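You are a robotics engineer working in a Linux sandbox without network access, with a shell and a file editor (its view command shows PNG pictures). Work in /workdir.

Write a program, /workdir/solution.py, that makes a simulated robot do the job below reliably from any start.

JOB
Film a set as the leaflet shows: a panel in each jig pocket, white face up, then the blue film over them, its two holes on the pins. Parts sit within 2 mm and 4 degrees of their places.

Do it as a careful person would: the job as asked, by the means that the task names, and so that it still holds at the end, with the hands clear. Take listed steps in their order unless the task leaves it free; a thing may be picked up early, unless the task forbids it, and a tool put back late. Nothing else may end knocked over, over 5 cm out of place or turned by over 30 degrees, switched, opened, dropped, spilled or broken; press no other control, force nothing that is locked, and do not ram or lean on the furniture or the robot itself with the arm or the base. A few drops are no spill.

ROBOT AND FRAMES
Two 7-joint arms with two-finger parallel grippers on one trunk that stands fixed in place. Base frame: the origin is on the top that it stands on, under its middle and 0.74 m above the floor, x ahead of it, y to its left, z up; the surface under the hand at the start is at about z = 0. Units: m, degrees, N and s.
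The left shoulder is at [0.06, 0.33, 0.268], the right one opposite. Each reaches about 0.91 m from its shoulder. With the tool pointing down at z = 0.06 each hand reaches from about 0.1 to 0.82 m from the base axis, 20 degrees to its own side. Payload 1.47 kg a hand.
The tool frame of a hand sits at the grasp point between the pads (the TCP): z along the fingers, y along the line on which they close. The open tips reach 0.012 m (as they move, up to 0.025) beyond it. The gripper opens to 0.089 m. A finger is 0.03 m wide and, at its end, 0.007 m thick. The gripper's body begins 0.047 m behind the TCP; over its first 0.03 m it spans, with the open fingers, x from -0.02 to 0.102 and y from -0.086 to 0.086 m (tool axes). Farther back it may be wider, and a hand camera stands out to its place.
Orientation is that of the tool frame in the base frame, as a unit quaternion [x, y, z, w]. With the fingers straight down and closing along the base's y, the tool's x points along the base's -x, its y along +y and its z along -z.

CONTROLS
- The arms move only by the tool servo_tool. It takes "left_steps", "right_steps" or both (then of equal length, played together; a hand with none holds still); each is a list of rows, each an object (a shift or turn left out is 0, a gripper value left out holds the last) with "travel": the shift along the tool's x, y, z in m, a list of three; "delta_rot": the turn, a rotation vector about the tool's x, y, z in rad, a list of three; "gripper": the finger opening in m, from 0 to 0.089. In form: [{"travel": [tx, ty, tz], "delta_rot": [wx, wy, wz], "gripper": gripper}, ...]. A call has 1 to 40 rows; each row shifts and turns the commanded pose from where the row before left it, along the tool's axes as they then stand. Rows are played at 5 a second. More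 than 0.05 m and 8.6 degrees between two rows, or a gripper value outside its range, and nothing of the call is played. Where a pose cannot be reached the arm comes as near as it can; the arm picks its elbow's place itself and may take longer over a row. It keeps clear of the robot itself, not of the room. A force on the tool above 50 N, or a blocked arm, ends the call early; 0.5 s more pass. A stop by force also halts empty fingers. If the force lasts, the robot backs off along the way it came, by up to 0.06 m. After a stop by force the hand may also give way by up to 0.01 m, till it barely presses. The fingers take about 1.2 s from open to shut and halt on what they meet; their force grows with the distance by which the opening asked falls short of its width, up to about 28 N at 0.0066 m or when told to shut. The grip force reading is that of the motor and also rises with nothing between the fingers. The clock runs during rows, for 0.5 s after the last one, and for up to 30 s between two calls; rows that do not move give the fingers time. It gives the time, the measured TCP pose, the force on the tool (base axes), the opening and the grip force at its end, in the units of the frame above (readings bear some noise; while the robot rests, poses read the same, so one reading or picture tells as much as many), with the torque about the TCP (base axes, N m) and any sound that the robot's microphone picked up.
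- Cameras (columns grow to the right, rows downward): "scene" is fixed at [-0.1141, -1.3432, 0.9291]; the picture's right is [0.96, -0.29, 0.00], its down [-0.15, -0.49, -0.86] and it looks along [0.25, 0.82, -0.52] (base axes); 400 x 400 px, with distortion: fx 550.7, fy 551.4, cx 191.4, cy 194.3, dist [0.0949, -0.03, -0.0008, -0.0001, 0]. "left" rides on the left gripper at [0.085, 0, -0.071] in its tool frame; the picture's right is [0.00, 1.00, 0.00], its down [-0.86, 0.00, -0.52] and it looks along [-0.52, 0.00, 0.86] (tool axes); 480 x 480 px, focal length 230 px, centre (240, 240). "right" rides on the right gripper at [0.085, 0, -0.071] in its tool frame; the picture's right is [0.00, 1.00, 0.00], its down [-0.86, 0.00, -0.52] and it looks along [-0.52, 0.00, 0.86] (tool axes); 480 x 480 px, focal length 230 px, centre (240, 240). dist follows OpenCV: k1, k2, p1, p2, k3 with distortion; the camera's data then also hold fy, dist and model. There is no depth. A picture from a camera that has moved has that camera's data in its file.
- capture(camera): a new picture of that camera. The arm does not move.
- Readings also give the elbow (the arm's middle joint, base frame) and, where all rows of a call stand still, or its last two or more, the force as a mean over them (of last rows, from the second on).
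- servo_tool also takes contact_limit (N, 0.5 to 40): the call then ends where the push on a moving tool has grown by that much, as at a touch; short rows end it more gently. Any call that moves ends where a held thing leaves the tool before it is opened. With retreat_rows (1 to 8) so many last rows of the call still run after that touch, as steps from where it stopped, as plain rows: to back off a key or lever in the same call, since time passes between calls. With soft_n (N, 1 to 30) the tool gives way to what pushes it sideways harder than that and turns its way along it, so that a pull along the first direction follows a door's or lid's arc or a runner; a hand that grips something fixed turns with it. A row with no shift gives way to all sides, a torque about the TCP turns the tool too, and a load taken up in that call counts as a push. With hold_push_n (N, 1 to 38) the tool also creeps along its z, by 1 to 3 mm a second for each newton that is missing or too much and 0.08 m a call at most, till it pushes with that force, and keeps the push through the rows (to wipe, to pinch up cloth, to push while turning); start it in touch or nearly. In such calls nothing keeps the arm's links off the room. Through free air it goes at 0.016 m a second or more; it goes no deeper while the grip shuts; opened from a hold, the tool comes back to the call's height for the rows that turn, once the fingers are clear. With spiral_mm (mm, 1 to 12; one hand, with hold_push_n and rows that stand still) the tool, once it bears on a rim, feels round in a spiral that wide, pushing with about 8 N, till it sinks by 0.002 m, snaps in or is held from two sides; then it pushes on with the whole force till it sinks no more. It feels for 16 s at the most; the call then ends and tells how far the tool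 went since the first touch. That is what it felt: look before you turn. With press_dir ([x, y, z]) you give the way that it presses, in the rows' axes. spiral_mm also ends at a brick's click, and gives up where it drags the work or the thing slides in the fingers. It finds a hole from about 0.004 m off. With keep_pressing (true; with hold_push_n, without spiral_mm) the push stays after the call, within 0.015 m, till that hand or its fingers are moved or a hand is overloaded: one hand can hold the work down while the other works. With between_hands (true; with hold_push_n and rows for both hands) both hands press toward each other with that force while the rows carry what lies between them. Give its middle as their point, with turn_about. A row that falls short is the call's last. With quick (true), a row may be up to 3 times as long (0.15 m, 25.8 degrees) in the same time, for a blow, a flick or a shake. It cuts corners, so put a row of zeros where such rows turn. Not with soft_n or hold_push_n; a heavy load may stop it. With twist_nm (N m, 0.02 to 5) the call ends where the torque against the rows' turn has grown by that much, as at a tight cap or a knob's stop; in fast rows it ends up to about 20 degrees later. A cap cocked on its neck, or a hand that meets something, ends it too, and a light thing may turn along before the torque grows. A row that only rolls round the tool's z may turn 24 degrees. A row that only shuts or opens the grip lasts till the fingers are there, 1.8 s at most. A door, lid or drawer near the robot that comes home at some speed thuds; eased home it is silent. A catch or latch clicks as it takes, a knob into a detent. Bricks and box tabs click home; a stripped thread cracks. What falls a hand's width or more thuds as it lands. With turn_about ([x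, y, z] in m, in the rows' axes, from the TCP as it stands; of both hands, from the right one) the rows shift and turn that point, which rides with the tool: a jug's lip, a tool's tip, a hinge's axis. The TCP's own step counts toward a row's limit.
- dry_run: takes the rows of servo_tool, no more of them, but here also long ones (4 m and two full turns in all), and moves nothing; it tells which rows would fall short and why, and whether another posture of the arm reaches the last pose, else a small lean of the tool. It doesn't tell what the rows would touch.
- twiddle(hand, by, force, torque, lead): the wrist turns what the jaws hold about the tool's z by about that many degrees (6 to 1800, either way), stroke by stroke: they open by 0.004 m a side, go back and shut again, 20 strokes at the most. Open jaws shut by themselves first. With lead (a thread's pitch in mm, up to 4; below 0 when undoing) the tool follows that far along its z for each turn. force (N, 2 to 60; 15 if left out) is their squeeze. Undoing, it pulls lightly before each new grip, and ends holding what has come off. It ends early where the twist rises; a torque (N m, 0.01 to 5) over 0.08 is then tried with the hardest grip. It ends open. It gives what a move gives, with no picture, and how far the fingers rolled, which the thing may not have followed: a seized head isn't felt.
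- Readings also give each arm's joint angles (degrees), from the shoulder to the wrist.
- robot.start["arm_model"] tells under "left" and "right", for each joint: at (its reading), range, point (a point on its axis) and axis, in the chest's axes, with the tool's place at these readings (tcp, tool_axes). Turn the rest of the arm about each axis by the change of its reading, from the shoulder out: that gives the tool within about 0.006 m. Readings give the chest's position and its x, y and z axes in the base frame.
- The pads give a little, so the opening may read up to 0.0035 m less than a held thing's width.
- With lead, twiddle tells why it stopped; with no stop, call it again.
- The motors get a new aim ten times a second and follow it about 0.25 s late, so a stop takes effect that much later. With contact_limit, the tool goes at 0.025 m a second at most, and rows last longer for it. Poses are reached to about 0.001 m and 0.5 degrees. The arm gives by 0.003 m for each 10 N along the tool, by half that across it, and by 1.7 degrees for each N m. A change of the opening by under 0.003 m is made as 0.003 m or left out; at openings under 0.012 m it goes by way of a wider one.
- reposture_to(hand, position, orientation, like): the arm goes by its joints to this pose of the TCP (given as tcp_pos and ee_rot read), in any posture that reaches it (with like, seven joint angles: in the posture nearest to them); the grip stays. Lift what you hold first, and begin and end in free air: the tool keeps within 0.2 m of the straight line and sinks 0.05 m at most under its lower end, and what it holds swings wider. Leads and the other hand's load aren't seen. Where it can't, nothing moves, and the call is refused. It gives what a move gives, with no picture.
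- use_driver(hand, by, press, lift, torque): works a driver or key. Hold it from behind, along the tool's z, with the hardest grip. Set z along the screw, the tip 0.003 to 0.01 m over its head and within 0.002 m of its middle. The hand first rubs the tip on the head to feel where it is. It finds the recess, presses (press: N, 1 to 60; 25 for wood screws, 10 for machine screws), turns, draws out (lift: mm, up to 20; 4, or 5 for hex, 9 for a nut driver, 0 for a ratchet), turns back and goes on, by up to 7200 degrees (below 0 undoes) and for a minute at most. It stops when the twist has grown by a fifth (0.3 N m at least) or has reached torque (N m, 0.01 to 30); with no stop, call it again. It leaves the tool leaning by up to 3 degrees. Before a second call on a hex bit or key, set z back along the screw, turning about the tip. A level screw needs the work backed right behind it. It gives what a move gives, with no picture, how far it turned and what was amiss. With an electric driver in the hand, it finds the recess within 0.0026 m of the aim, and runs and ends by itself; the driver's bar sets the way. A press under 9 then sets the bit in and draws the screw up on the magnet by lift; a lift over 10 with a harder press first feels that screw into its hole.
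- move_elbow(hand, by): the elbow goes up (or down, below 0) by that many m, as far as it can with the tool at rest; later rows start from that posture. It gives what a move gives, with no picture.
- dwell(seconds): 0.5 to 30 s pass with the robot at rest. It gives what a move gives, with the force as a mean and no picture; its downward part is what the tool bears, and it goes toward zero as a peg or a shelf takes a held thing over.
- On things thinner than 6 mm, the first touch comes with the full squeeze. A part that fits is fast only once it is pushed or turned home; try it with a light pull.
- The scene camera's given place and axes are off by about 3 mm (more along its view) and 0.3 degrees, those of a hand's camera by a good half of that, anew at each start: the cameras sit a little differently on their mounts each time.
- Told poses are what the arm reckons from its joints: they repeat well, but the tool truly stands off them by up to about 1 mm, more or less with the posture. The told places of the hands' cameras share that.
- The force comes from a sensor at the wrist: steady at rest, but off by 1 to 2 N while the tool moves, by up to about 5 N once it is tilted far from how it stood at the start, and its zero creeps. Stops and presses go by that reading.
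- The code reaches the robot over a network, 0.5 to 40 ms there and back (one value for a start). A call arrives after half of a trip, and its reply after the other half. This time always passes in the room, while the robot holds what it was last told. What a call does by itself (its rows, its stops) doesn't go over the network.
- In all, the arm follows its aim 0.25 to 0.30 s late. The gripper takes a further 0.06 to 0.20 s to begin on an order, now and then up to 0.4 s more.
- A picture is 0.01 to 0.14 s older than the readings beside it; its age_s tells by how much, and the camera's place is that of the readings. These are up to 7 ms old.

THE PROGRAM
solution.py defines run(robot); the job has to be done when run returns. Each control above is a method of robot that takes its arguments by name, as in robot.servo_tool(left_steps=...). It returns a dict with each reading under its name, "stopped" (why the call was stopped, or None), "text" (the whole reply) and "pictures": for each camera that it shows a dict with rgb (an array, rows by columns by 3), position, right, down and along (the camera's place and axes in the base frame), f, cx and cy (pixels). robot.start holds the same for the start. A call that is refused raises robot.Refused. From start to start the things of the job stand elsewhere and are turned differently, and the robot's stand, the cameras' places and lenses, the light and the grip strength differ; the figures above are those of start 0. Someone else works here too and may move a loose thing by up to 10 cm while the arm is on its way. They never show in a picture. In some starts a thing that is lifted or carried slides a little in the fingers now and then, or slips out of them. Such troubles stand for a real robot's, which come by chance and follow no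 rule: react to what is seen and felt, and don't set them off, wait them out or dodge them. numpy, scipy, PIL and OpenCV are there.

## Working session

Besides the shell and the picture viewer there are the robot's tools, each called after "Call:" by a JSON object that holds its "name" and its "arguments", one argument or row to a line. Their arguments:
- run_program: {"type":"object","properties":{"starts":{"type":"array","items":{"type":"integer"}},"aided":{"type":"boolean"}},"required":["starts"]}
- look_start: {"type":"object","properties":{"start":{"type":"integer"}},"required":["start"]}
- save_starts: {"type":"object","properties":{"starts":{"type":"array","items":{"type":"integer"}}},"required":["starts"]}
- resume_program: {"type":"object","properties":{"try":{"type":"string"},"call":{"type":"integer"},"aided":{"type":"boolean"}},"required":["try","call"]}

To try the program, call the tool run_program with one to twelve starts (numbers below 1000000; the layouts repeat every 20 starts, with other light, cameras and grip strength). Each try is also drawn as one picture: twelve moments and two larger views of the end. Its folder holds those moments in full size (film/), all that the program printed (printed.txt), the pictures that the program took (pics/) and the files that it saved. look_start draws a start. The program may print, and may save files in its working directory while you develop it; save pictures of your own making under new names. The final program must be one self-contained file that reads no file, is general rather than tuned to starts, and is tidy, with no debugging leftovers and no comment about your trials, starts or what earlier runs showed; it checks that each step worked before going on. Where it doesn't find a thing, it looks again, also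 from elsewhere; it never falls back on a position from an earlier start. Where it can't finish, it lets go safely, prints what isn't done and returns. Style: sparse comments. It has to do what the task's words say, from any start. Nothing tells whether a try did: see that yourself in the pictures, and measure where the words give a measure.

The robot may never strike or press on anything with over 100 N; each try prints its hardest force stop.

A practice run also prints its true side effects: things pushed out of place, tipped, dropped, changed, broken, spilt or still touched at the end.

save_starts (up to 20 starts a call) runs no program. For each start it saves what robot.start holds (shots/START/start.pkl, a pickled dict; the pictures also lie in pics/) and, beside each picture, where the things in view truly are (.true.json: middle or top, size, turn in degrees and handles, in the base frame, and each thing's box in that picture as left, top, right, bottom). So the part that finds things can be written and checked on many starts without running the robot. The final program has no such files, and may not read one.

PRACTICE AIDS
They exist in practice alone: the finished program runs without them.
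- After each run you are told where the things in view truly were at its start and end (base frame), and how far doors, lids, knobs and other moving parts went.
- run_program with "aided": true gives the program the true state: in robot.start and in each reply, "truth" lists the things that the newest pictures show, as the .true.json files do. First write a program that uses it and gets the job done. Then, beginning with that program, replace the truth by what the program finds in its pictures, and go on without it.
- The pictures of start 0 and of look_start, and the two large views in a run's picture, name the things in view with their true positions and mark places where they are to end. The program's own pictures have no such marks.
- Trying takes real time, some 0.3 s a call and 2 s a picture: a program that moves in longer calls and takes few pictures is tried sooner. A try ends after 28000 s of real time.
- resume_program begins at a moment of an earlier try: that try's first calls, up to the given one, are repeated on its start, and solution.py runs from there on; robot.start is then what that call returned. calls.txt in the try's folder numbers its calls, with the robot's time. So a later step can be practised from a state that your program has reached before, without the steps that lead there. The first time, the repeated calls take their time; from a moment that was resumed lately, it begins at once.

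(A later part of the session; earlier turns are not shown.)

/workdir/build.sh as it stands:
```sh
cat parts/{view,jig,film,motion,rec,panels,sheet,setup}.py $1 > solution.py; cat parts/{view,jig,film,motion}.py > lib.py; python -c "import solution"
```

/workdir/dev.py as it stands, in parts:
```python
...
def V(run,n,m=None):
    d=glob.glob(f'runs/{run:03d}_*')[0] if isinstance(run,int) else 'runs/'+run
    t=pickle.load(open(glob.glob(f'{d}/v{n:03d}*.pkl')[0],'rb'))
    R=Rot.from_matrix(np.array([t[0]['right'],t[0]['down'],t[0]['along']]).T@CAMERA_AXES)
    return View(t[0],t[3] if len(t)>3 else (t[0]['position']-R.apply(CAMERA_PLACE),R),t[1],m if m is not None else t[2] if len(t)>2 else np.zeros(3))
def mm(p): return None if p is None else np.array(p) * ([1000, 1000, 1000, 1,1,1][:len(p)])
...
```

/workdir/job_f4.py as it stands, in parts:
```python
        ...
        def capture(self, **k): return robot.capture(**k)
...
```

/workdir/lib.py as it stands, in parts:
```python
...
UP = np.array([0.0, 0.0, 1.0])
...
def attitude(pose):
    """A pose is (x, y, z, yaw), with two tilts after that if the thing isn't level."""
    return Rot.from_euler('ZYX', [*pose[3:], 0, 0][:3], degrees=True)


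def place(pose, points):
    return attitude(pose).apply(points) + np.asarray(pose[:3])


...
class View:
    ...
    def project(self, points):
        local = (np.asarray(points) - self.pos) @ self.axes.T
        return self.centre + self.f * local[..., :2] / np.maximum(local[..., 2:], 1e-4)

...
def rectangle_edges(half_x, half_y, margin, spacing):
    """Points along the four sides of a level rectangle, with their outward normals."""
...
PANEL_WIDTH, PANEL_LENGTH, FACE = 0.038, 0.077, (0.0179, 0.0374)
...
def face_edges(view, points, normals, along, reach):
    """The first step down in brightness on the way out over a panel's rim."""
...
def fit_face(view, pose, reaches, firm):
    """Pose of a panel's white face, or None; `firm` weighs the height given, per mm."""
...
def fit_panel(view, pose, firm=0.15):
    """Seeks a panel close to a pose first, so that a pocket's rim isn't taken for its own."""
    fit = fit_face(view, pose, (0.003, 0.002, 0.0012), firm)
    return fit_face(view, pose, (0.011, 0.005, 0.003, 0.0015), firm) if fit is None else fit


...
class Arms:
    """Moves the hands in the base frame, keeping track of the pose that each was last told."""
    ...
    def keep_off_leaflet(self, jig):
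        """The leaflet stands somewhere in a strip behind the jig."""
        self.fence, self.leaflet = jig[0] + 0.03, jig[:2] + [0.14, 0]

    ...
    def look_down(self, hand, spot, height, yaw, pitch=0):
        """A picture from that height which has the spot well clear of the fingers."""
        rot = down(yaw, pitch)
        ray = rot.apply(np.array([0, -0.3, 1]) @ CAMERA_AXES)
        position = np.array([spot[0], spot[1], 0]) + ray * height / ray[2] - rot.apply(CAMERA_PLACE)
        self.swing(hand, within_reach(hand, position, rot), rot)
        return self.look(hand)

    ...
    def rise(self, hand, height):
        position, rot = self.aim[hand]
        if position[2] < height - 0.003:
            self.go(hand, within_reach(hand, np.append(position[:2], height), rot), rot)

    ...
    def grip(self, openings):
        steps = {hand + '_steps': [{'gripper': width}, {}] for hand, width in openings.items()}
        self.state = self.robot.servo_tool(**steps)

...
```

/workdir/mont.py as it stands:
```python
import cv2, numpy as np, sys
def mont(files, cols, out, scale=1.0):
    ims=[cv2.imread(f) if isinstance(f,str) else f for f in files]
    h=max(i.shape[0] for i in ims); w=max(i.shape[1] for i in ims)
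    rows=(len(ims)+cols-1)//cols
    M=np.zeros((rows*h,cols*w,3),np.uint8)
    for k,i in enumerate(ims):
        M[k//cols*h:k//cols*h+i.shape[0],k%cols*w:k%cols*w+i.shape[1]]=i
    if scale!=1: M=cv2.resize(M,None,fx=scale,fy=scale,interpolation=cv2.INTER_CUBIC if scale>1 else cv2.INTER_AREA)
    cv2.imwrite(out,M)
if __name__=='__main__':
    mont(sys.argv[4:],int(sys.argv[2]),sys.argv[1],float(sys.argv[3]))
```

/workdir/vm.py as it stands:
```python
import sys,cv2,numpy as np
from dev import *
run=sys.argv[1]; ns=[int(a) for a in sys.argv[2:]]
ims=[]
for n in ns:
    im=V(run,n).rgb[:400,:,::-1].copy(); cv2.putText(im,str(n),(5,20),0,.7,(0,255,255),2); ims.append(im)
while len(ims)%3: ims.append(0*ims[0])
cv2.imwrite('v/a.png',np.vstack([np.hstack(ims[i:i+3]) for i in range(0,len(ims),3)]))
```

View /workdir/v/a.png

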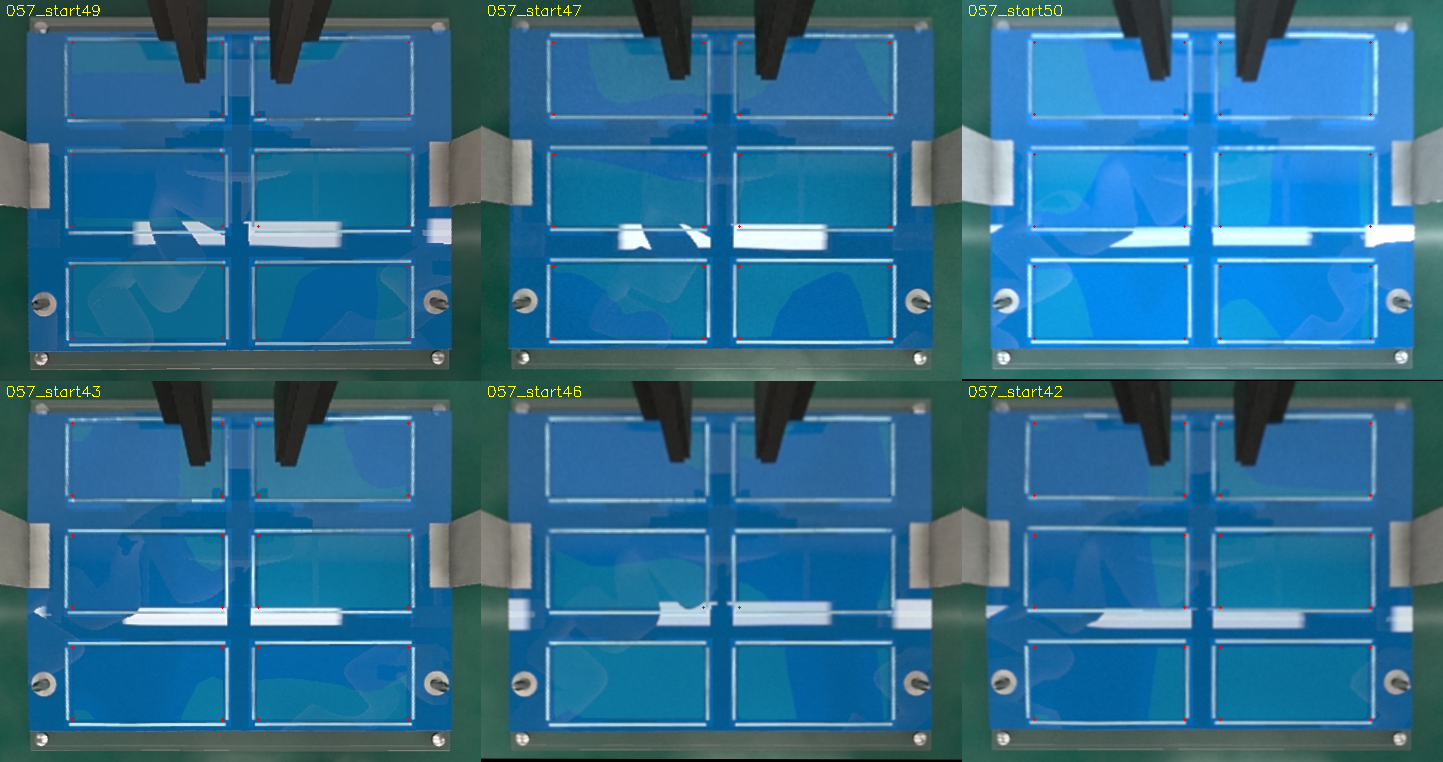

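```bash
cd /workdir && cat > job_v.py <<'EOF'


def run(robot):
    arms = Arms(robot)
    jig = find_jig_quick = np.array([0.3, -0.07, 0, 0]) if PARAM == 49 else np.array([0.35, 0.13, 0, 0])
    arms.keep_off_leaflet(jig)
    arms.grip({'left': 0.089})
    seen = {}
    for off, h, yaw, pitch in (((0, 0), 0.2, 0, 10), ((-0.03, 0), 0.12, 0, -25), ((0, 0.05), 0.11, -90, -25), ((0, 0.0), 0.14, 90, 45)):
        try:
            arms.look_down('left', jig[:2] + off, h, yaw, pitch)
        except robot.Refused as e:
            print(e)
        t = robot.capture(camera='left').get('truth')
        t = t['things'] if isinstance(t, dict) and 'things' in t else t
        print([(x['name'][:1], *(np.array(x['centre']) * 1000).round(1).tolist(), x.get('yaw')) for x in t if 'leaf' not in x['name']])
        arms.rise('left', 0.2)
PARAM = 49
EOF
bash build.sh job_v.py; tail -2 runs/057_start49/calls.txt
```

```text
312 362.6 s servo_tool
313 363.8 s move_elbow
```

Call:
{"name": "resume_program", "arguments": {
  "try": "057_start49",
  "call": 313,
  "aided": true
}}

```text
start 49: the program ran to its end; ended at 395 s after 17 calls; force stops 1, the hardest at 57 N; side effects: none; picture: runs/058_start49/film.png
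truly, at the start (base frame, m): framed light panel middle [0.359, 0.245, 0.014], turned -92.0 degrees; framed light panel middle [0.367, 0.149, 0.014], turned -90.0 degrees; framed light panel middle [0.299, 0.252, 0.014], turned -92.0 degrees; framed light panel middle [0.296, 0.153, 0.014], turned -87.0 degrees; framed light panel middle [0.228, 0.252, 0.014], turned -92.0 degrees; framed light panel middle [0.232, 0.147, 0.014], turned -90.0 degrees; blue tabbed film middle [0.554, -0.449, 0.013], turned -154.0 degrees; filming leaflet middle [0.575, -0.023, 0.133], turned -92.0 degrees
truly, at the end (base frame, m): blue tabbed film middle [0.3, -0.069, 0.028], turned -90.0 degrees; filming leaflet middle [0.575, -0.023, 0.133], turned -92.0 degrees
[('f', 244.0, -116.0, 14.0, -90.0), ('f', 356.0, -23.0, 14.0, -90.0), ('f', 300.0, -116.0, 14.0, -90.0), ('f', 356.0, -116.0, 14.0, -90.0), ('f', 244.0, -24.0, 14.0, -90.0), ('f', 300.0, -24.0, 14.0, -90.0), ('b', 300.0, -70.0, 28.0, -90.0)]
[('f', 244.0, -116.0, 14.0, -90.0), ('f', 356.0, -23.0, 14.0, -90.0), ('f', 300.0, -116.0, 14.0, -90.0), ('f', 356.0, -116.0, 14.0, -90.0), ('f', 244.0, -24.0, 14.0, -90.0), ('f', 300.0, -24.0, 14.0, -90.0), ('b', 300.0, -70.0, 28.0, -90.0)]
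[('f', 244.0, -116.0, 14.0, -90.0), ('f', 356.0, -23.0, 14.0, -90.0), ('f', 300.0, -116.0, 14.0, -90.0), ('f', 356.0, -116.0, 14.0, -90.0), ('f', 244.0, -24.0, 14.0, -90.0), ('f', 300.0, -24.0, 14.0, -90.0), ('b', 300.0, -70.0, 28.0, -90.0)]
  [short] left [300.    22.7   29.69] 5.8 0.4  [-61.5, -26.7, 104.0, 155.7, 114.7, 57.4, -143.2]
[('f', 244.0, -116.0, 14.0, -90.0), ('f', 356.0, -23.0, 13.0, -90.0), ('f', 300.0, -116.0, 14.0, -90.0), ('f', 356.0, -116.0, 14.0, -90.0), ('f', 244.0, -23.0, 14.0, -90.0), ('f', 300.0, -24.0, 14.0, -90.0), ('b', 300.0, -69.0, 28.0, -90.0)]
```

```bash
cd /workdir && bash build.sh
```

```text
(no output)
```

Call:
{"name": "run_program", "arguments": {
  "starts": [51,52,53,54,55,56,57,58,59]
}}

```text
start 51: the program ran to its end; ended at 391 s after 325 calls; force stops 0; side effects: none; picture: runs/059_start51/film.png
truly, at the start (base frame, m): framed light panel middle [0.419, 0.351, 0.014], turned -90.0 degrees; framed light panel middle [0.415, 0.253, 0.014], turned -94.0 degrees; framed light panel middle [0.349, 0.352, 0.014], turned -92.0 degrees; framed light panel middle [0.35, 0.246, 0.014], turned -91.0 degrees; framed light panel middle [0.277, 0.343, 0.014], turned -84.0 degrees; framed light panel middle [0.282, 0.247, 0.014], turned -90.0 degrees; blue tabbed film middle [0.56, -0.441, 0.013], turned -44.0 degrees; filming leaflet middle [0.573, 0.04, 0.133], turned -91.0 degrees
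truly, at the end (base frame, m): blue tabbed film middle [0.35, 0.03, 0.029], turned -90.0 degrees
  no fit in hand
Done: six panels are seated and the film lies on both pins.

start 52: the program ran to its end; ended at 366 s after 304 calls; force stops 0; side effects: none; picture: runs/059_start52/film.png
truly, at the start (base frame, m): framed light panel middle [0.419, 0.151, 0.014], turned -90.0 degrees; framed light panel middle [0.425, 0.051, 0.014], turned -85.0 degrees; framed light panel middle [0.359, 0.145, 0.014], turned -88.0 degrees; framed light panel middle [0.343, 0.047, 0.014], turned -91.0 degrees; framed light panel middle [0.295, 0.147, 0.014], turned -92.0 degrees; framed light panel middle [0.282, 0.047, 0.014], turned -90.0 degrees; blue tabbed film middle [0.166, -0.55, 0.013], turned -71.0 degrees; filming leaflet middle [0.586, -0.151, 0.133], turned -95.0 degrees
truly, at the end (base frame, m): blue tabbed film middle [0.35, -0.171, 0.028], turned -90.0 degrees
  touched [352.49 214.76   9.23   0.14]
Done: six panels are seated and the film lies on both pins.

start 53: the program ran to its end; ended at 466 s after 389 calls; force stops 0; side effects: none; picture: runs/059_start53/film.png
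truly, at the start (base frame, m): framed light panel middle [0.419, 0.351, 0.014], turned -90.0 degrees; framed light panel middle [0.429, 0.249, 0.014], turned -91.0 degrees; framed light panel middle [0.349, 0.352, 0.014], turned -92.0 degrees; framed light panel middle [0.348, 0.253, 0.014], turned -92.0 degrees; framed light panel middle [0.283, 0.352, 0.014], turned -88.0 degrees; framed light panel middle [0.278, 0.255, 0.014], turned -97.0 degrees; blue tabbed film middle [0.222, -0.357, 0.015], turned 95.0 degrees; filming leaflet middle [0.574, 0.011, 0.133], turned -89.0 degrees
truly, at the end (base frame, m): blue tabbed film middle [0.351, 0.03, 0.029], turned -90.0 degrees
  [short] left [350.07 132.99 229.  ] 0.8 0.5 stopped in row 14 (right hand): the held thing left the tool; the commanded pose is now th [-3.5, -27.9, 33.2, 138.7, 16.5, 66.2, -160.6]
  [short] right [350.62 -72.5  229.  ] 1.2 0.5 stopped in row 14 (right hand): the held thing left the tool; the commanded pose is now th [19.1, -16.2, 20.8, 132.5, 6.0, 63.1, -143.6]
Done: six panels are seated and the film lies on both pins.

start 54: the program ran to its end; ended at 469 s after 380 calls; force stops 1, the hardest at 66 N; side effects: none; picture: runs/059_start54/film.png
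truly, at the start (base frame, m): framed light panel middle [0.319, 0.295, 0.014], turned -86.0 degrees; framed light panel middle [0.317, 0.199, 0.014], turned -90.0 degrees; framed light panel middle [0.253, 0.296, 0.014], turned -91.0 degrees; framed light panel middle [0.255, 0.199, 0.014], turned -86.0 degrees; framed light panel middle [0.19, 0.298, 0.014], turned -90.0 degrees; framed light panel middle [0.185, 0.196, 0.014], turned -91.0 degrees; blue tabbed film middle [0.409, -0.361, 0.016], turned -7.0 degrees; filming leaflet middle [0.487, 0.015, 0.133], turned -91.0 degrees
truly, at the end (base frame, m): blue tabbed film middle [0.251, -0.02, 0.028], turned -90.0 degrees
  [short] right [188.94 298.19  63.  ] 209.0 0.4 (row 2: the arm would meet the other arm; short by 0.019 m and 0.0 degrees) [-49.7, -38.2, 107.7, 90.2, 49.4, 63.1, -39.9]
  no fit in hand
Done: six panels are seated and the film lies on both pins.

start 55: the program ran to its end; ended at 367 s after 315 calls; force stops 0; side effects: none; picture: runs/059_start55/film.png
truly, at the start (base frame, m): framed light panel middle [0.419, 0.251, 0.014], turned -90.0 degrees; framed light panel middle [0.415, 0.155, 0.014], turned -88.0 degrees; framed light panel middle [0.349, 0.253, 0.014], turned -92.0 degrees; framed light panel middle [0.349, 0.152, 0.014], turned -95.0 degrees; framed light panel middle [0.283, 0.252, 0.014], turned -88.0 degrees; framed light panel middle [0.288, 0.148, 0.014], turned -90.0 degrees; blue tabbed film middle [0.465, -0.599, 0.013], turned -2.0 degrees; filming leaflet middle [0.596, -0.095, 0.133], turned -89.0 degrees
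truly, at the end (base frame, m): blue tabbed film middle [0.35, -0.07, 0.028], turned -90.0 degrees
Done: six panels are seated and the film lies on both pins.

start 56: the program ran to its end; ended at 372 s after 319 calls; force stops 0; side effects: none; picture: runs/059_start56/film.png
truly, at the start (base frame, m): framed light panel middle [0.428, 0.351, 0.014], turned -88.0 degrees; framed light panel middle [0.417, 0.249, 0.014], turned -90.0 degrees; framed light panel middle [0.362, 0.348, 0.014], turned -99.0 degrees; framed light panel middle [0.35, 0.246, 0.014], turned -91.0 degrees; framed light panel middle [0.276, 0.349, 0.014], turned -81.0 degrees; framed light panel middle [0.293, 0.247, 0.014], turned -85.0 degrees; blue tabbed film middle [0.436, -0.498, 0.013], turned -160.0 degrees; filming leaflet middle [0.606, -0.02, 0.133], turned -89.0 degrees
truly, at the end (base frame, m): blue tabbed film middle [0.351, 0.03, 0.029], turned -90.0 degrees
Done: six panels are seated and the film lies on both pins.

start 57: the program ran to its end; ended at 402 s after 322 calls; force stops 0; side effects: none; picture: runs/059_start57/film.png
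truly, at the start (base frame, m): framed light panel middle [0.36, 0.196, 0.014], turned -85.0 degrees; framed light panel middle [0.373, 0.1, 0.014], turned -87.0 degrees; framed light panel middle [0.299, 0.202, 0.014], turned -92.0 degrees; framed light panel middle [0.3, 0.096, 0.014], turned -91.0 degrees; framed light panel middle [0.239, 0.198, 0.014], turned -92.0 degrees; framed light panel middle [0.233, 0.101, 0.014], turned -90.0 degrees; blue tabbed film middle [0.021, -0.545, 0.013], turned 133.0 degrees; filming leaflet middle [0.551, -0.078, 0.133], turned -85.0 degrees
truly, at the end (base frame, m): blue tabbed film middle [0.3, -0.119, 0.028], turned -90.0 degrees
Done: six panels are seated and the film lies on both pins.

start 58: the program ran to its end; ended at 363 s after 315 calls; force stops 0; side effects: none; picture: runs/059_start58/film.png
truly, at the start (base frame, m): framed light panel middle [0.414, 0.145, 0.014], turned -87.0 degrees; framed light panel middle [0.429, 0.046, 0.014], turned -92.0 degrees; framed light panel middle [0.349, 0.152, 0.014], turned -92.0 degrees; framed light panel middle [0.35, 0.046, 0.014], turned -91.0 degrees; framed light panel middle [0.293, 0.153, 0.014], turned -90.0 degrees; framed light panel middle [0.289, 0.047, 0.014], turned -88.0 degrees; blue tabbed film middle [0.145, -0.473, 0.016], turned 2.0 degrees; filming leaflet middle [0.581, -0.099, 0.133], turned -88.0 degrees
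truly, at the end (base frame, m): blue tabbed film middle [0.351, -0.17, 0.029], turned -90.0 degrees
Done: six panels are seated and the film lies on both pins.

start 59: the program ran to its end; ended at 382 s after 317 calls; force stops 0; side effects: none; picture: runs/059_start59/film.png
truly, at the start (base frame, m): framed light panel middle [0.328, 0.243, 0.014], turned -88.0 degrees; framed light panel middle [0.317, 0.149, 0.014], turned -90.0 degrees; framed light panel middle [0.249, 0.252, 0.014], turned -92.0 degrees; framed light panel middle [0.261, 0.154, 0.014], turned -93.0 degrees; framed light panel middle [0.186, 0.246, 0.014], turned -93.0 degrees; framed light panel middle [0.176, 0.148, 0.014], turned -82.0 degrees; blue tabbed film middle [-0.013, -0.539, 0.013], turned -34.0 degrees; filming leaflet middle [0.488, -0.019, 0.133], turned -86.0 degrees
truly, at the end (base frame, m): blue tabbed film middle [0.251, -0.07, 0.028], turned -90.0 degrees
Done: six panels are seated and the film lies on both pins.
```

```bash
cd /workdir && grep -v "  lay \|held\|touch \|  down" runs/059_start54/log.txt | sed 's/array//g' | cut -c1-190 | head -120; grep -n -i "stop\|force" runs/059_start54/calls.txt | head
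```

```text
  [view] v000_left_find_jig t=21
jig 0.82446426 [252. -20.   0.   0.]
  [view] v001_right_locate t=28
film 0.95 [ 412. -364.    5.   82.] [ 411.78 -364.3     7.11   82.5 ]
  strain 184.71477031620296 False
  plans [(8.7, 1, 180, [272.0, -270.0, 10.0, 12.0])]
  [view] v002_right_reach_tab t=33
  end right [ 306.01 -348.77    8.04   82.07] [ 304.91 -348.79    6.77   82.07] False
  [view] v003_right_reach_tab t=34
  end right [ 305.73 -349.21    7.43   82.55] [ 304.93 -348.78    6.77   82.55] False
  [view] v004_right_reach_tab t=36
  end right [ 305.88 -349.14   10.21   82.56] [ 308.12 -342.31   37.35   82.56] False
  [view] v005_right_reach_tab t=38
  end right [ 305.93 -349.13    7.88   82.55] [ 307.09 -344.57   32.43   82.55] False
  [view] v006_right_locate t=44
film 0.94 [ 411.78 -360.3     5.     82.  ] [ 411.66 -362.27    7.15   82.63]
  strain 184.9513065523954 False
  plans [(12.5, -1, 0, [272.0, -270.0, 10.0, 12.0])]
  [view] v007_right_reach_tab t=55
  end right [ 513.74 -373.18    1.24   82.95] [ 513.41 -375.      7.35   82.95] False
  [view] v008_right_reach_tab t=56
  end right [ 513.49 -373.1     0.75   82.89] [ 513.54 -373.37    1.     82.89] True
    peel [(31, [2.0, -1.0, -8.0])]
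    peel [(33, [2.0, -0.0, -14.0])]
    peel [(36, [-3.0, 0.0, -17.0])]
    peel [(44, [-6.0, -0.0, -8.0])]
    peel [(48, [-4.0, 1.0, -9.0])]
    peel [(53, [-2.0, 1.0, -9.0])]
    peel [(56, [-2.0, 1.0, -10.0])]
    peel [(60, [-0.0, 1.0, -9.0])]
    peel [(63, [-1.0, 0.0, -10.0])]
    peel [(67, [-1.0, -1.0, -11.0])]
    peel [(60, [-1.0, 4.0, -1.0])]
    peel [(56, [-2.0, 4.0, -1.0])]
    peel [(47, [0.0, 4.0, -1.0])]
  laid 0.0008 [-0.2  0.1 -0.4] [-1.94  8.68 33.  ]
  [view] v009_right_locate t=116
film 0.85 [ 272. -262.    5.   10.] [ 273.17 -261.48   10.66   12.08]
  strain 4.917038396512371 False
  [view] v010_right_calibrate t=119
cal [251.78 -21.71  -1.13   0.04]
  [view] v011_right_calibrate t=122
cal [252.88 -18.    -1.1    0.01]
mount [-1.31 -2.   -1.74] [250.48 -19.3 ]
  [view] v012_right_find_pin t=124
pin [249.84 -19.25   0.08   0.13]
  [view] v013_left_calibrate t=134
cal [251.07 -16.61  -3.14   0.33]
  [view] v014_left_calibrate t=137
cal [252.38 -20.23  -2.31   0.27]
mount [ 1.15 -1.58 -3.31] [249.94 -19.07]
  [view] v015_left_find_pin t=139
pin [250.8  -18.42  -0.6    0.22]
None
  [view] v016_left_survey t=144
  [view] v017_left_survey t=147
seated [False, False, False, False, False, False] [([318., 296.,  15.,   4.]), ([316., 199.,  15.,   0.]), ([252., 297.,  15.,   0.]), ([254., 200.,  15.,   4.]), ([189., 298.,  15.,   0.]),
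choose [316. 199.  15.   0.] Grip(hand='left', yaw=90, pitch=20, width=0.038, cost=0) [0.2, 0.7, 2.2, 3.2, 4.9, 6.2, 20.6, 8.6, 6.3]
  [view] v018_left_take t=151
panel [316.44 199.43  15.     0.  ] -> [316.29 199.59  14.77  -0.17   0.23   0.12]
  [view] v019_left_seat t=160
  [view] v020_left_seat t=160
  [view] v021_left_seat t=164
  [view] v022_left_seat t=169
  placed (([-0.05,  0.28,  0.23]), ([ 0.39, -0.53,  0.35])) True
choose [254. 200.  15.   4.] Grip(hand='left', yaw=-90, pitch=20, width=0.038, cost=0.5) [7.3, 0.6, 2.1, 3.1, 4.1, 6.0, 22.7, 6.5, 6.0]
  [view] v023_left_take t=179
panel [254.04 200.02  15.     4.48] -> [255.5  200.75  14.43   4.69   0.12  -0.39]
  [view] v024_left_seat t=187
  [view] v025_left_seat t=188
  [view] v026_left_seat t=190
  [view] v027_left_seat t=191
  [view] v028_left_seat t=196
  placed (([ 0.24, -0.44, -0.4 ]), ([ 0.22,  0.49, -0.47])) True
choose [185. 196.  15.   0.] Grip(hand='left', yaw=-90, pitch=20, width=0.038, cost=0.5) [25.3, 1.7, 2.0, 4.1, 4.0, 6.0, 23.3, 6.0, 6.0]
  [view] v029_left_take t=199
panel [184.94 196.43  15.     0.  ] -> [186.06 197.28  14.87  -0.39  -0.02  -0.21]
  [view] v030_left_seat t=208
  [view] v031_left_seat t=211
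  [view] v032_left_seat t=217
  placed (([ 0.27, -0.5 , -0.52]), ([ 0.27, -0.45, -0.21])) True
choose [252. 297.  15.   0.] Grip(hand='left', yaw=-90, pitch=40, width=0.038, cost=2) [5.9, 2.4, 2.0, 3.0, 14.6, 6.0, 62.4, 15.0, 6.0]
  [view] v033_left_take t=219
panel [252.44 297.43  15.     0.  ] -> [253.58 297.77  15.29  -0.7    0.57  -0.01]
  [view] v034_left_seat t=228
  [view] v035_left_seat t=229
  [view] v036_left_seat t=234
  placed (([-0.43,  0.52, -0.28]), ([ 0.57, -0.32, -0.69])) True
choose [189. 298.  15.   0.] Grip(hand='right', yaw=-90, pitch=20, width=0.038, cost=3) [28.5, 18.2, 9.0, 8.8, 17.2, 14.8, 61.0, 19.0, 11.6]
  [short] right [188.94 298.19  63.  ] 209.0 0.4 (row 2: the arm would meet the other arm; short by 0.019 m and 0.0 degrees) [-49.7, -38.2, 107.7, 90.2, 49.4, 63.1, -39.9]
  [view] v037_right_take t=252
panel [188.94 298.43  15.     0.  ] -> [191.61 299.1   14.66  -0.55  -0.22   1.67]
  [view] v038_left_survey t=262
  [view] v039_left_survey t=264
seated [np.True_, np.True_, np.True_, np.True_, False, False] [([317., 296.,  15.,   4.]), ([189., 298.,  15.,   0.])]
choose [189. 298.  15.   0.] Grip(hand='left', yaw=-90, pitch=40, width=0.038, cost=2) [28.5, 18.2, 9.0, 11.8, 17.2, 14.8, 61.0, 19.0, 11.6]
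  [view] v040_left_take t=273
panel [188.94 298.43  15.     0.  ] -> [190.78 299.09  14.8   -0.21   0.91  -0.58]
  [view] v041_left_seat t=282
  [view] v042_left_seat t=283
  [view] v043_left_seat t=289
  placed (([-0.3 ,  0.43, -0.27]), ([ 0.27,  0.73, -1.3 ])) False
  [view] v044_left_survey t=297
  [view] v045_left_survey t=299
seated [np.True_, np.True_, np.True_, np.True_, np.False_, False] [([192.,  27.,  14.,   0.]), ([317., 295.,  15.,   4.])]
choose [192.  27.  14.   0.] Grip(hand='left', yaw=90, pitch=20, width=0.038, cost=0) [0.1, 0.5, 2.0, 3.0, 4.0, 6.0, 6.0, 6.0, 6.0]
  [view] v046_left_take t=303
panel [192.34  27.23  13.92   0.39   0.6    0.27] -> [192.46  27.26  16.72   0.04  -8.95   1.73]
  [view] v047_left_survey t=315
  [view] v048_left_survey t=317
seated [np.True_, np.True_, np.True_, np.True_, np.False_, False] [([193.,  26.,  15.,   0.]), ([317., 296.,  15.,   4.])]
choose [193.  26.  15.   0.] Grip(hand='left', yaw=-90, pitch=20, width=0.038, cost=0.5) [3.1, 0.5, 2.0, 3.0, 4.0, 6.0, 6.0, 6.0, 6.0]
  [view] v049_left_take t=325
panel [192.6   25.94  14.78   0.15   0.4    0.02] -> [193.95  27.53  15.06   0.33  -0.23  -0.19]
  [view] v050_left_seat t=332
  [view] v051_left_seat t=333
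  [view] v052_left_seat t=339
  placed (([ 0.44, -0.17,  0.22]), ([ 0.37, -0.87, -0.22])) True
choose [317. 296.  15.   4.] Grip(hand='left', yaw=90, pitch=20, width=0.038, cost=0) [0.3, 0.7, 2.2, 5.2, 18.5, 6.2, 40.8, 26.0, 6.3]
  [view] v053_left_take t=348
```

View /workdir/runs/059_start54/film.png

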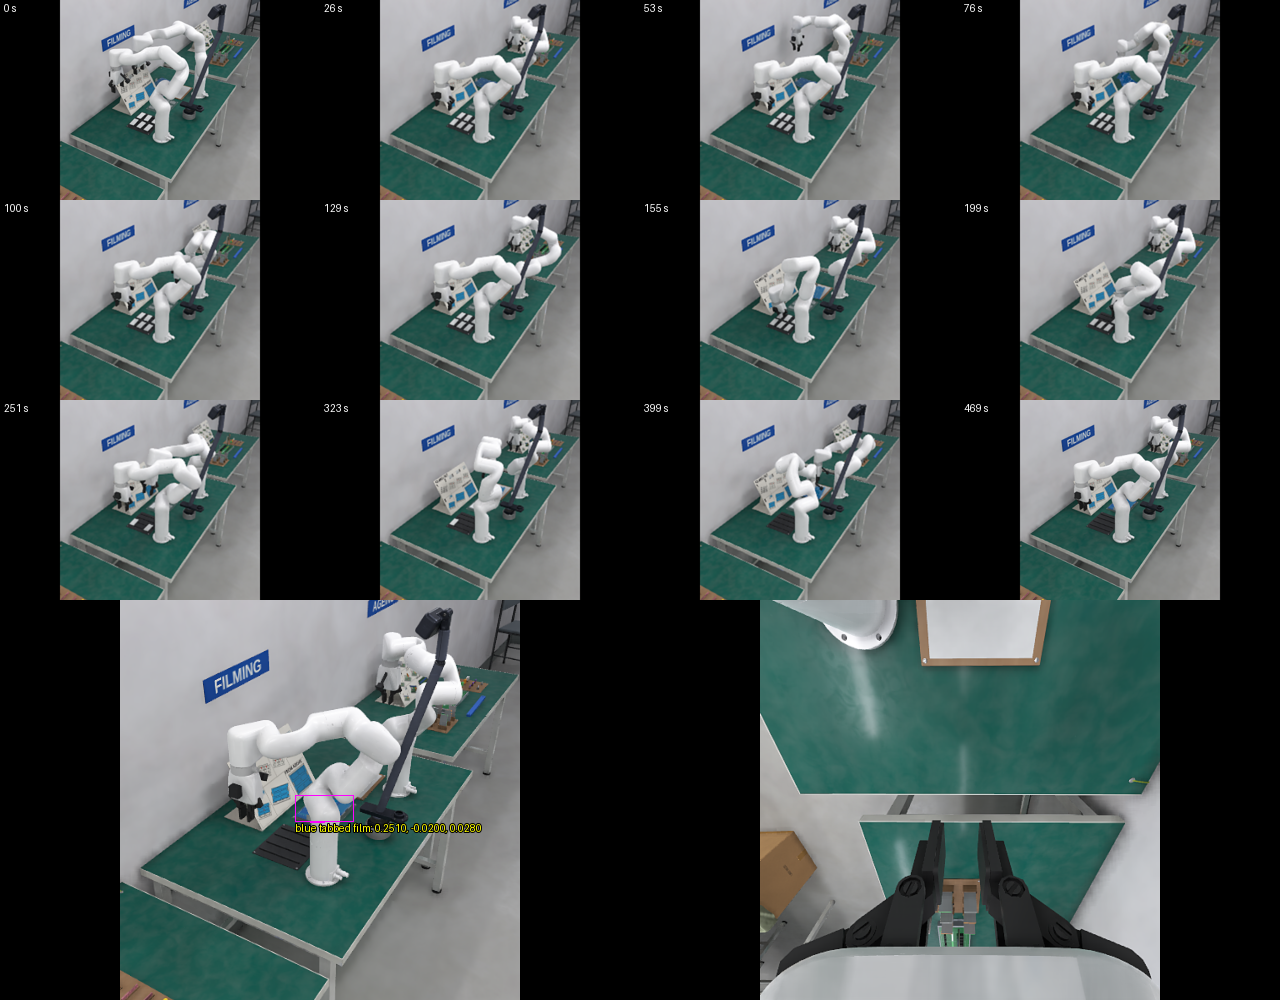

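```bash
cd /workdir && grep -A12 "v043_left_seat" runs/059_start54/log.txt | sed 's/array//g' | cut -c1-170;  awk '$2>300 && $2<316' runs/059_start54/calls.txt | tr '\n' ';'; grep "  lay \|lift\|peel" runs/059_start54/log.txt | tail -34 | sed 's/array//; s/  */ /g' | cut -c1-70 | paste - - ; python vm.py 059_start54 43 44 46 49 4 5
```

```text
  [view] v043_left_seat t=289
  placed (([-0.3 ,  0.43, -0.27]), ([ 0.27,  0.73, -1.3 ])) False
  [view] v044_left_survey t=297
  [view] v045_left_survey t=299
seated [np.True_, np.True_, np.True_, np.True_, np.False_, False] [([192.,  27.,  14.,   0.]), ([317., 295.,  15.,   4.])]
choose [192.  27.  14.   0.] Grip(hand='left', yaw=90, pitch=20, width=0.038, cost=0) [0.1, 0.5, 2.0, 3.0, 4.0, 6.0, 6.0, 6.0, 6.0]
  [view] v046_left_take t=303
panel [192.34  27.23  13.92   0.39   0.6    0.27] -> [192.46  27.26  16.72   0.04  -8.95   1.73]
  down [ 0.69 -0.35 -0.07] [ 0.3 -0.5  0.3]
  [view] v047_left_survey t=315
  [view] v048_left_survey t=317
seated [np.True_, np.True_, np.True_, np.True_, np.False_, False] [([193.,  26.,  15.,   0.]), ([317., 296.,  15.,   4.])]
choose [193.  26.  15.   0.] Grip(hand='left', yaw=-90, pitch=20, width=0.038, cost=0.5) [3.1, 0.5, 2.0, 3.0, 4.0, 6.0, 6.0, 6.0, 6.0]
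215 301.1 s servo_tool;216 303.1 s servo_tool;217 303.1 s capture;218 304.9 s servo_tool;219 308.6 s servo_tool;220 311.0 s servo_tool;221 312.4 s servo_tool;222 313.4 s servo_tool;223 314.1 s servo_tool;224 315.1 s servo_tool;225 315.1 s capture; peel [(74, [2.0, -6.0, -16.0]), (75, [-2.0, 5.0, -15.0])]	 peel [(76, [2.0, -7.0, -17.0]), (78, [1.0, 6.0, -16.0])]
 lift [ 269. -262. 80. 12.] [(0.0012, ([ 1. , 0.1, -0.6])), (0.0008, a	 lift [ 260. -152. 200. 7.] [(0.0012, ([ 1.2, 0.1, -0.5])), (0.0012, a
 lift [250. -19. 200. 0.] [(0.0012, ([ 1.2, -0.2, -0.3])), (0.0008, ar	 lift [250. -19. 80. 0.] [(0.0012, ([ 1.7, 0. , -0.4])), (0.0012, arra
 lay 0 left 60.0 (([ 2.3, 0.3, 47.5]), 0) [ 0.6 -0.5 0. ] 	 lay 0 right 60.0 (([ 6.2, -0.5, 42. ]), 0) [-1.3 0.9 0.1] 
 lay 1 left 46.0 (([-0.5, 0.7, 34.3]), 0) [-3.5 -0.3 0. ] 	 lay 1 right 47.6 (([ 0.1, 0. , 28.9]), 0) [3.6 0.8 0. ] 
 lay 2 left 41.3 (([-1.7, -0.2, 31.1]), 0) [-3.2 0. -0.1] 	 lay 2 right 44.6 (([-0.5, 0.1, 27.5]), 0) [2.9 0.6 0.2] 
 lay 3 left 38.3 (([-0.1, -0.3, 29.7]), 0) [-3.6 -0.2 0.2] 	 lay 3 right 41.6 (([ 0.3, 1. , 25.8]), 0) [3. 0.6 0.2] 
 lay 4 left 35.3 (([-0.7, 0.2, 32.9]), 0) [-3.5 -1.6 0.1] 	 lay 4 right 38.6 (([-1.6, -0.9, 26.1]), 0) [2.8 2.8 0.4] 
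 lay 5 left 32.3 (([-0.9, -0.3, 26.8]), 0) [-2.6 0. 0. ] 	 lay 5 right 37.6 None [1.9 0.3 0.4] 
 lay 6 left 29.3 (([-1.2, 0.1, 25.2]), 0) [-3.2 -0.2 -0.1] 	 lay 6 right 35.6 (([ 0.9, 1.1, 22.7]), 0) [2.8 0.5 0.2] 
 lay 7 left 26.3 (([-0.7, -0.2, 24.1]), 0) [-4.6 -0.1 0.1] 	 lay 7 right 32.6 (([-1. , -0.2, 24.7]), 0) [3.7 0.8 0. ] 
 lay 8 left 23.3 (([-1.2, -0.2, 22.6]), 0) [-3.6 0.5 0. ] 	 lay 8 right 29.6 (([-0.2, -0.3, 24.1]), 0) [2.4 0.5 0.1] 
 lay 9 left 22.6 (([-0.6, -0.1, 22. ]), 0) [-7.2 -0.6 -0.2] T 	 lay 9 right 26.6 (([-0.3, -0.3, 23.4]), 0) [ 1. 0.7 -0.4] 
 lay 10 left 22.6 (([-1.7, -0.3, 22.1]), 0) [-2.1 1.6 0.3] 	 lay 10 right 23.6 (([ 0.1, -0.5, 21.6]), 0) [-1.3 0. 0.2] T 
 lay 11 left 21.9 (([-0.9, 0.4, 21.1]), 0) [-5.2 1.5 0.1] T 	 lay 11 right 20.6 (([ 0. , -0.2, 20. ]), 0) [ 0.4 -2.2 0.3] T 
 lay 12 left 18.9 (([-0.7, 0.6, 19.2]), 0) [-3.7 3.5 0.9] T 	 lay 12 right 17.6 (([-0. , -0.2, 17.3]), 0) [-1.1 -1.2 3.6] T L
 lay 13 left 15.9 (([-0.4, 0.6, 19.1]), 0) [-4.7 4.7 4.3] T L	 lay 13 right 17.6 (([ 0.2, -0.2, 17.2]), 0) [ 0.6 -3.9 4.5] T L
```

View /workdir/v/a.png

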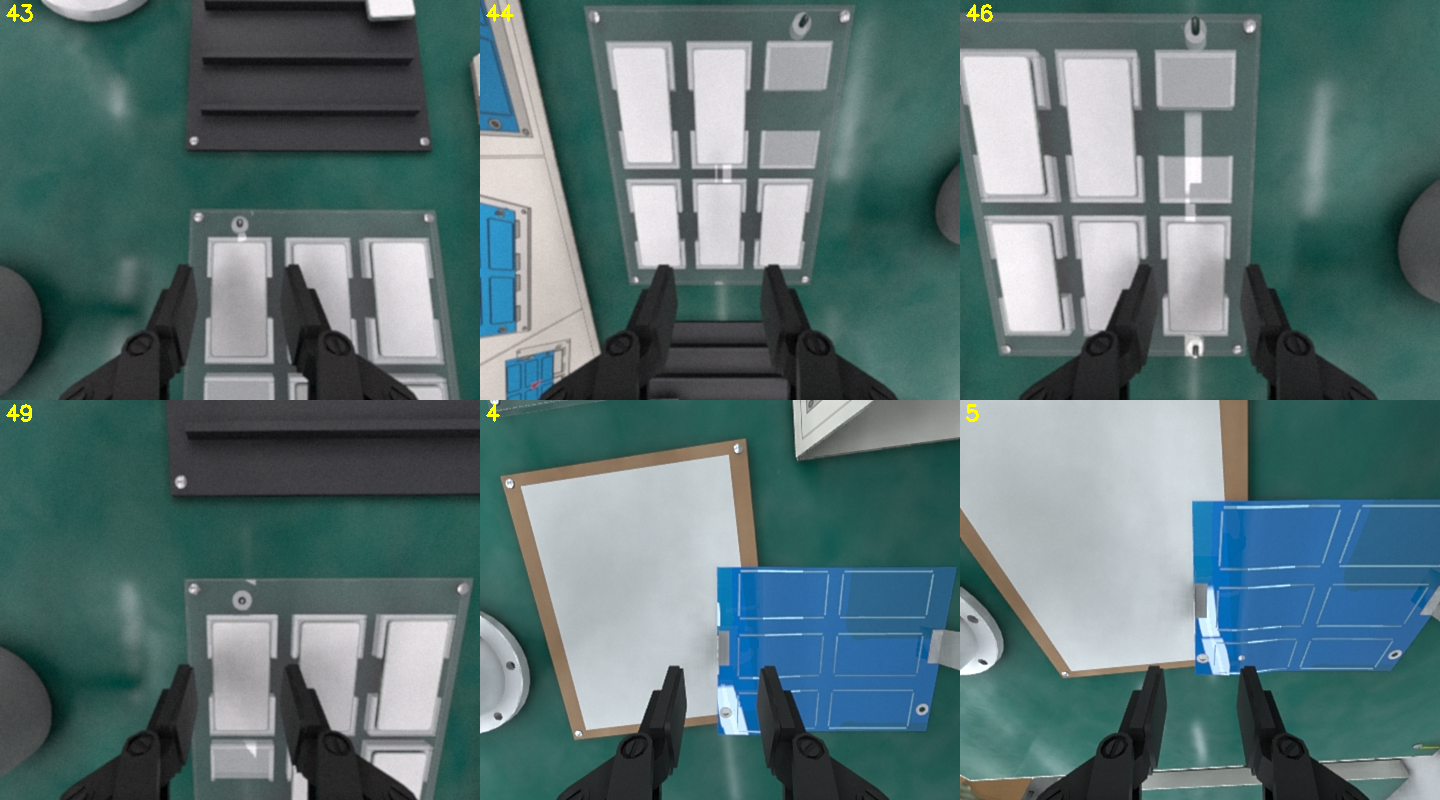

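```bash
cd /workdir && cat > t20.py <<'EOF'
from dev import *
v = V('059_start54', 46)
g = np.array([0.19234, 0.02723, 0.01392, 0.39, 0.6, 0.27])
for guess in (g, g[:4] + [0, 0, 0.001, 0], g[:4] + [0.0015, 0, 0.001, 0]):
    for firm in (0.05, 0.15, 0.3):
        print(firm, mm(fit_face(v, guess, (0.003, 0.002, 0.0012), firm)), mm(fit_face(v, guess, (0.011, 0.005, 0.003, 0.0015), firm)))
fit = fit_panel(v, g, 0.05)
c = v.project(g[:3]).round().astype(int); k = 6
im = cv2.resize(v.rgb[c[1] - 75:c[1] + 75, c[0] - 55:c[0] + 55, ::-1], None, fx=k, fy=k, interpolation=cv2.INTER_CUBIC)
im2 = im.copy()
pts, nr = rectangle_edges(*FACE, 0.004, 0.002)
rot = attitude(fit)
good, px, _ = face_edges(v, place(fit, pts), rot.apply(nr), rot.apply(np.cross(nr, UP)), 0.002)
for p in px[good]: cv2.circle(im2, tuple(((p - c + [55.5, 75.5]) * k).astype(int)), 2, (0, 0, 255), -1)
for p in v.project(place(fit, pts)): cv2.circle(im2, tuple(((p - c + [55.5, 75.5]) * k).astype(int)), 1, (0, 160, 0), -1)
cv2.imwrite('v/a.png', np.hstack([im, im2]))
EOF
python t20.py; grep -h "^panel" runs/05[3679]*/log.txt | sed 's/.*-> //' | tr -d '[]' | awk 'NF==6 && ($5>1.5||$5<-1.5||$6>1.5||$6<-1.5)'; grep -h "^panel" runs/05[3679]*/log.txt | wc -l
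```

```text
0.05 None [192.46  27.26  16.72   0.03  -8.95   1.73]
0.15 None [192.74  25.44  23.21   0.35   0.28   1.34]
0.3 None [192.74  25.45  23.18   0.35   0.28   1.36]
0.05 None [192.73  25.39  23.39   0.35   0.25   1.25]
0.15 None [192.46  27.3   16.59   0.02  -8.96   1.79]
0.3 None [192.74  25.46  23.16   0.35   0.27   1.37]
0.05 None [192.73  25.39  23.38   0.35   0.25   1.25]
0.15 None [192.46  27.3   16.58   0.02  -8.96   1.79]
0.3 None [192.47  27.37  16.36   0.01  -8.95   1.89]
264.48  55.6   10.31  -0.57   0.65  12.27
191.61 299.1   14.66  -0.55  -0.22   1.67
192.46  27.26  16.72   0.04  -8.95   1.73
 296.39 -116.8    16.56    0.36   -4.4    -0.37
185
```

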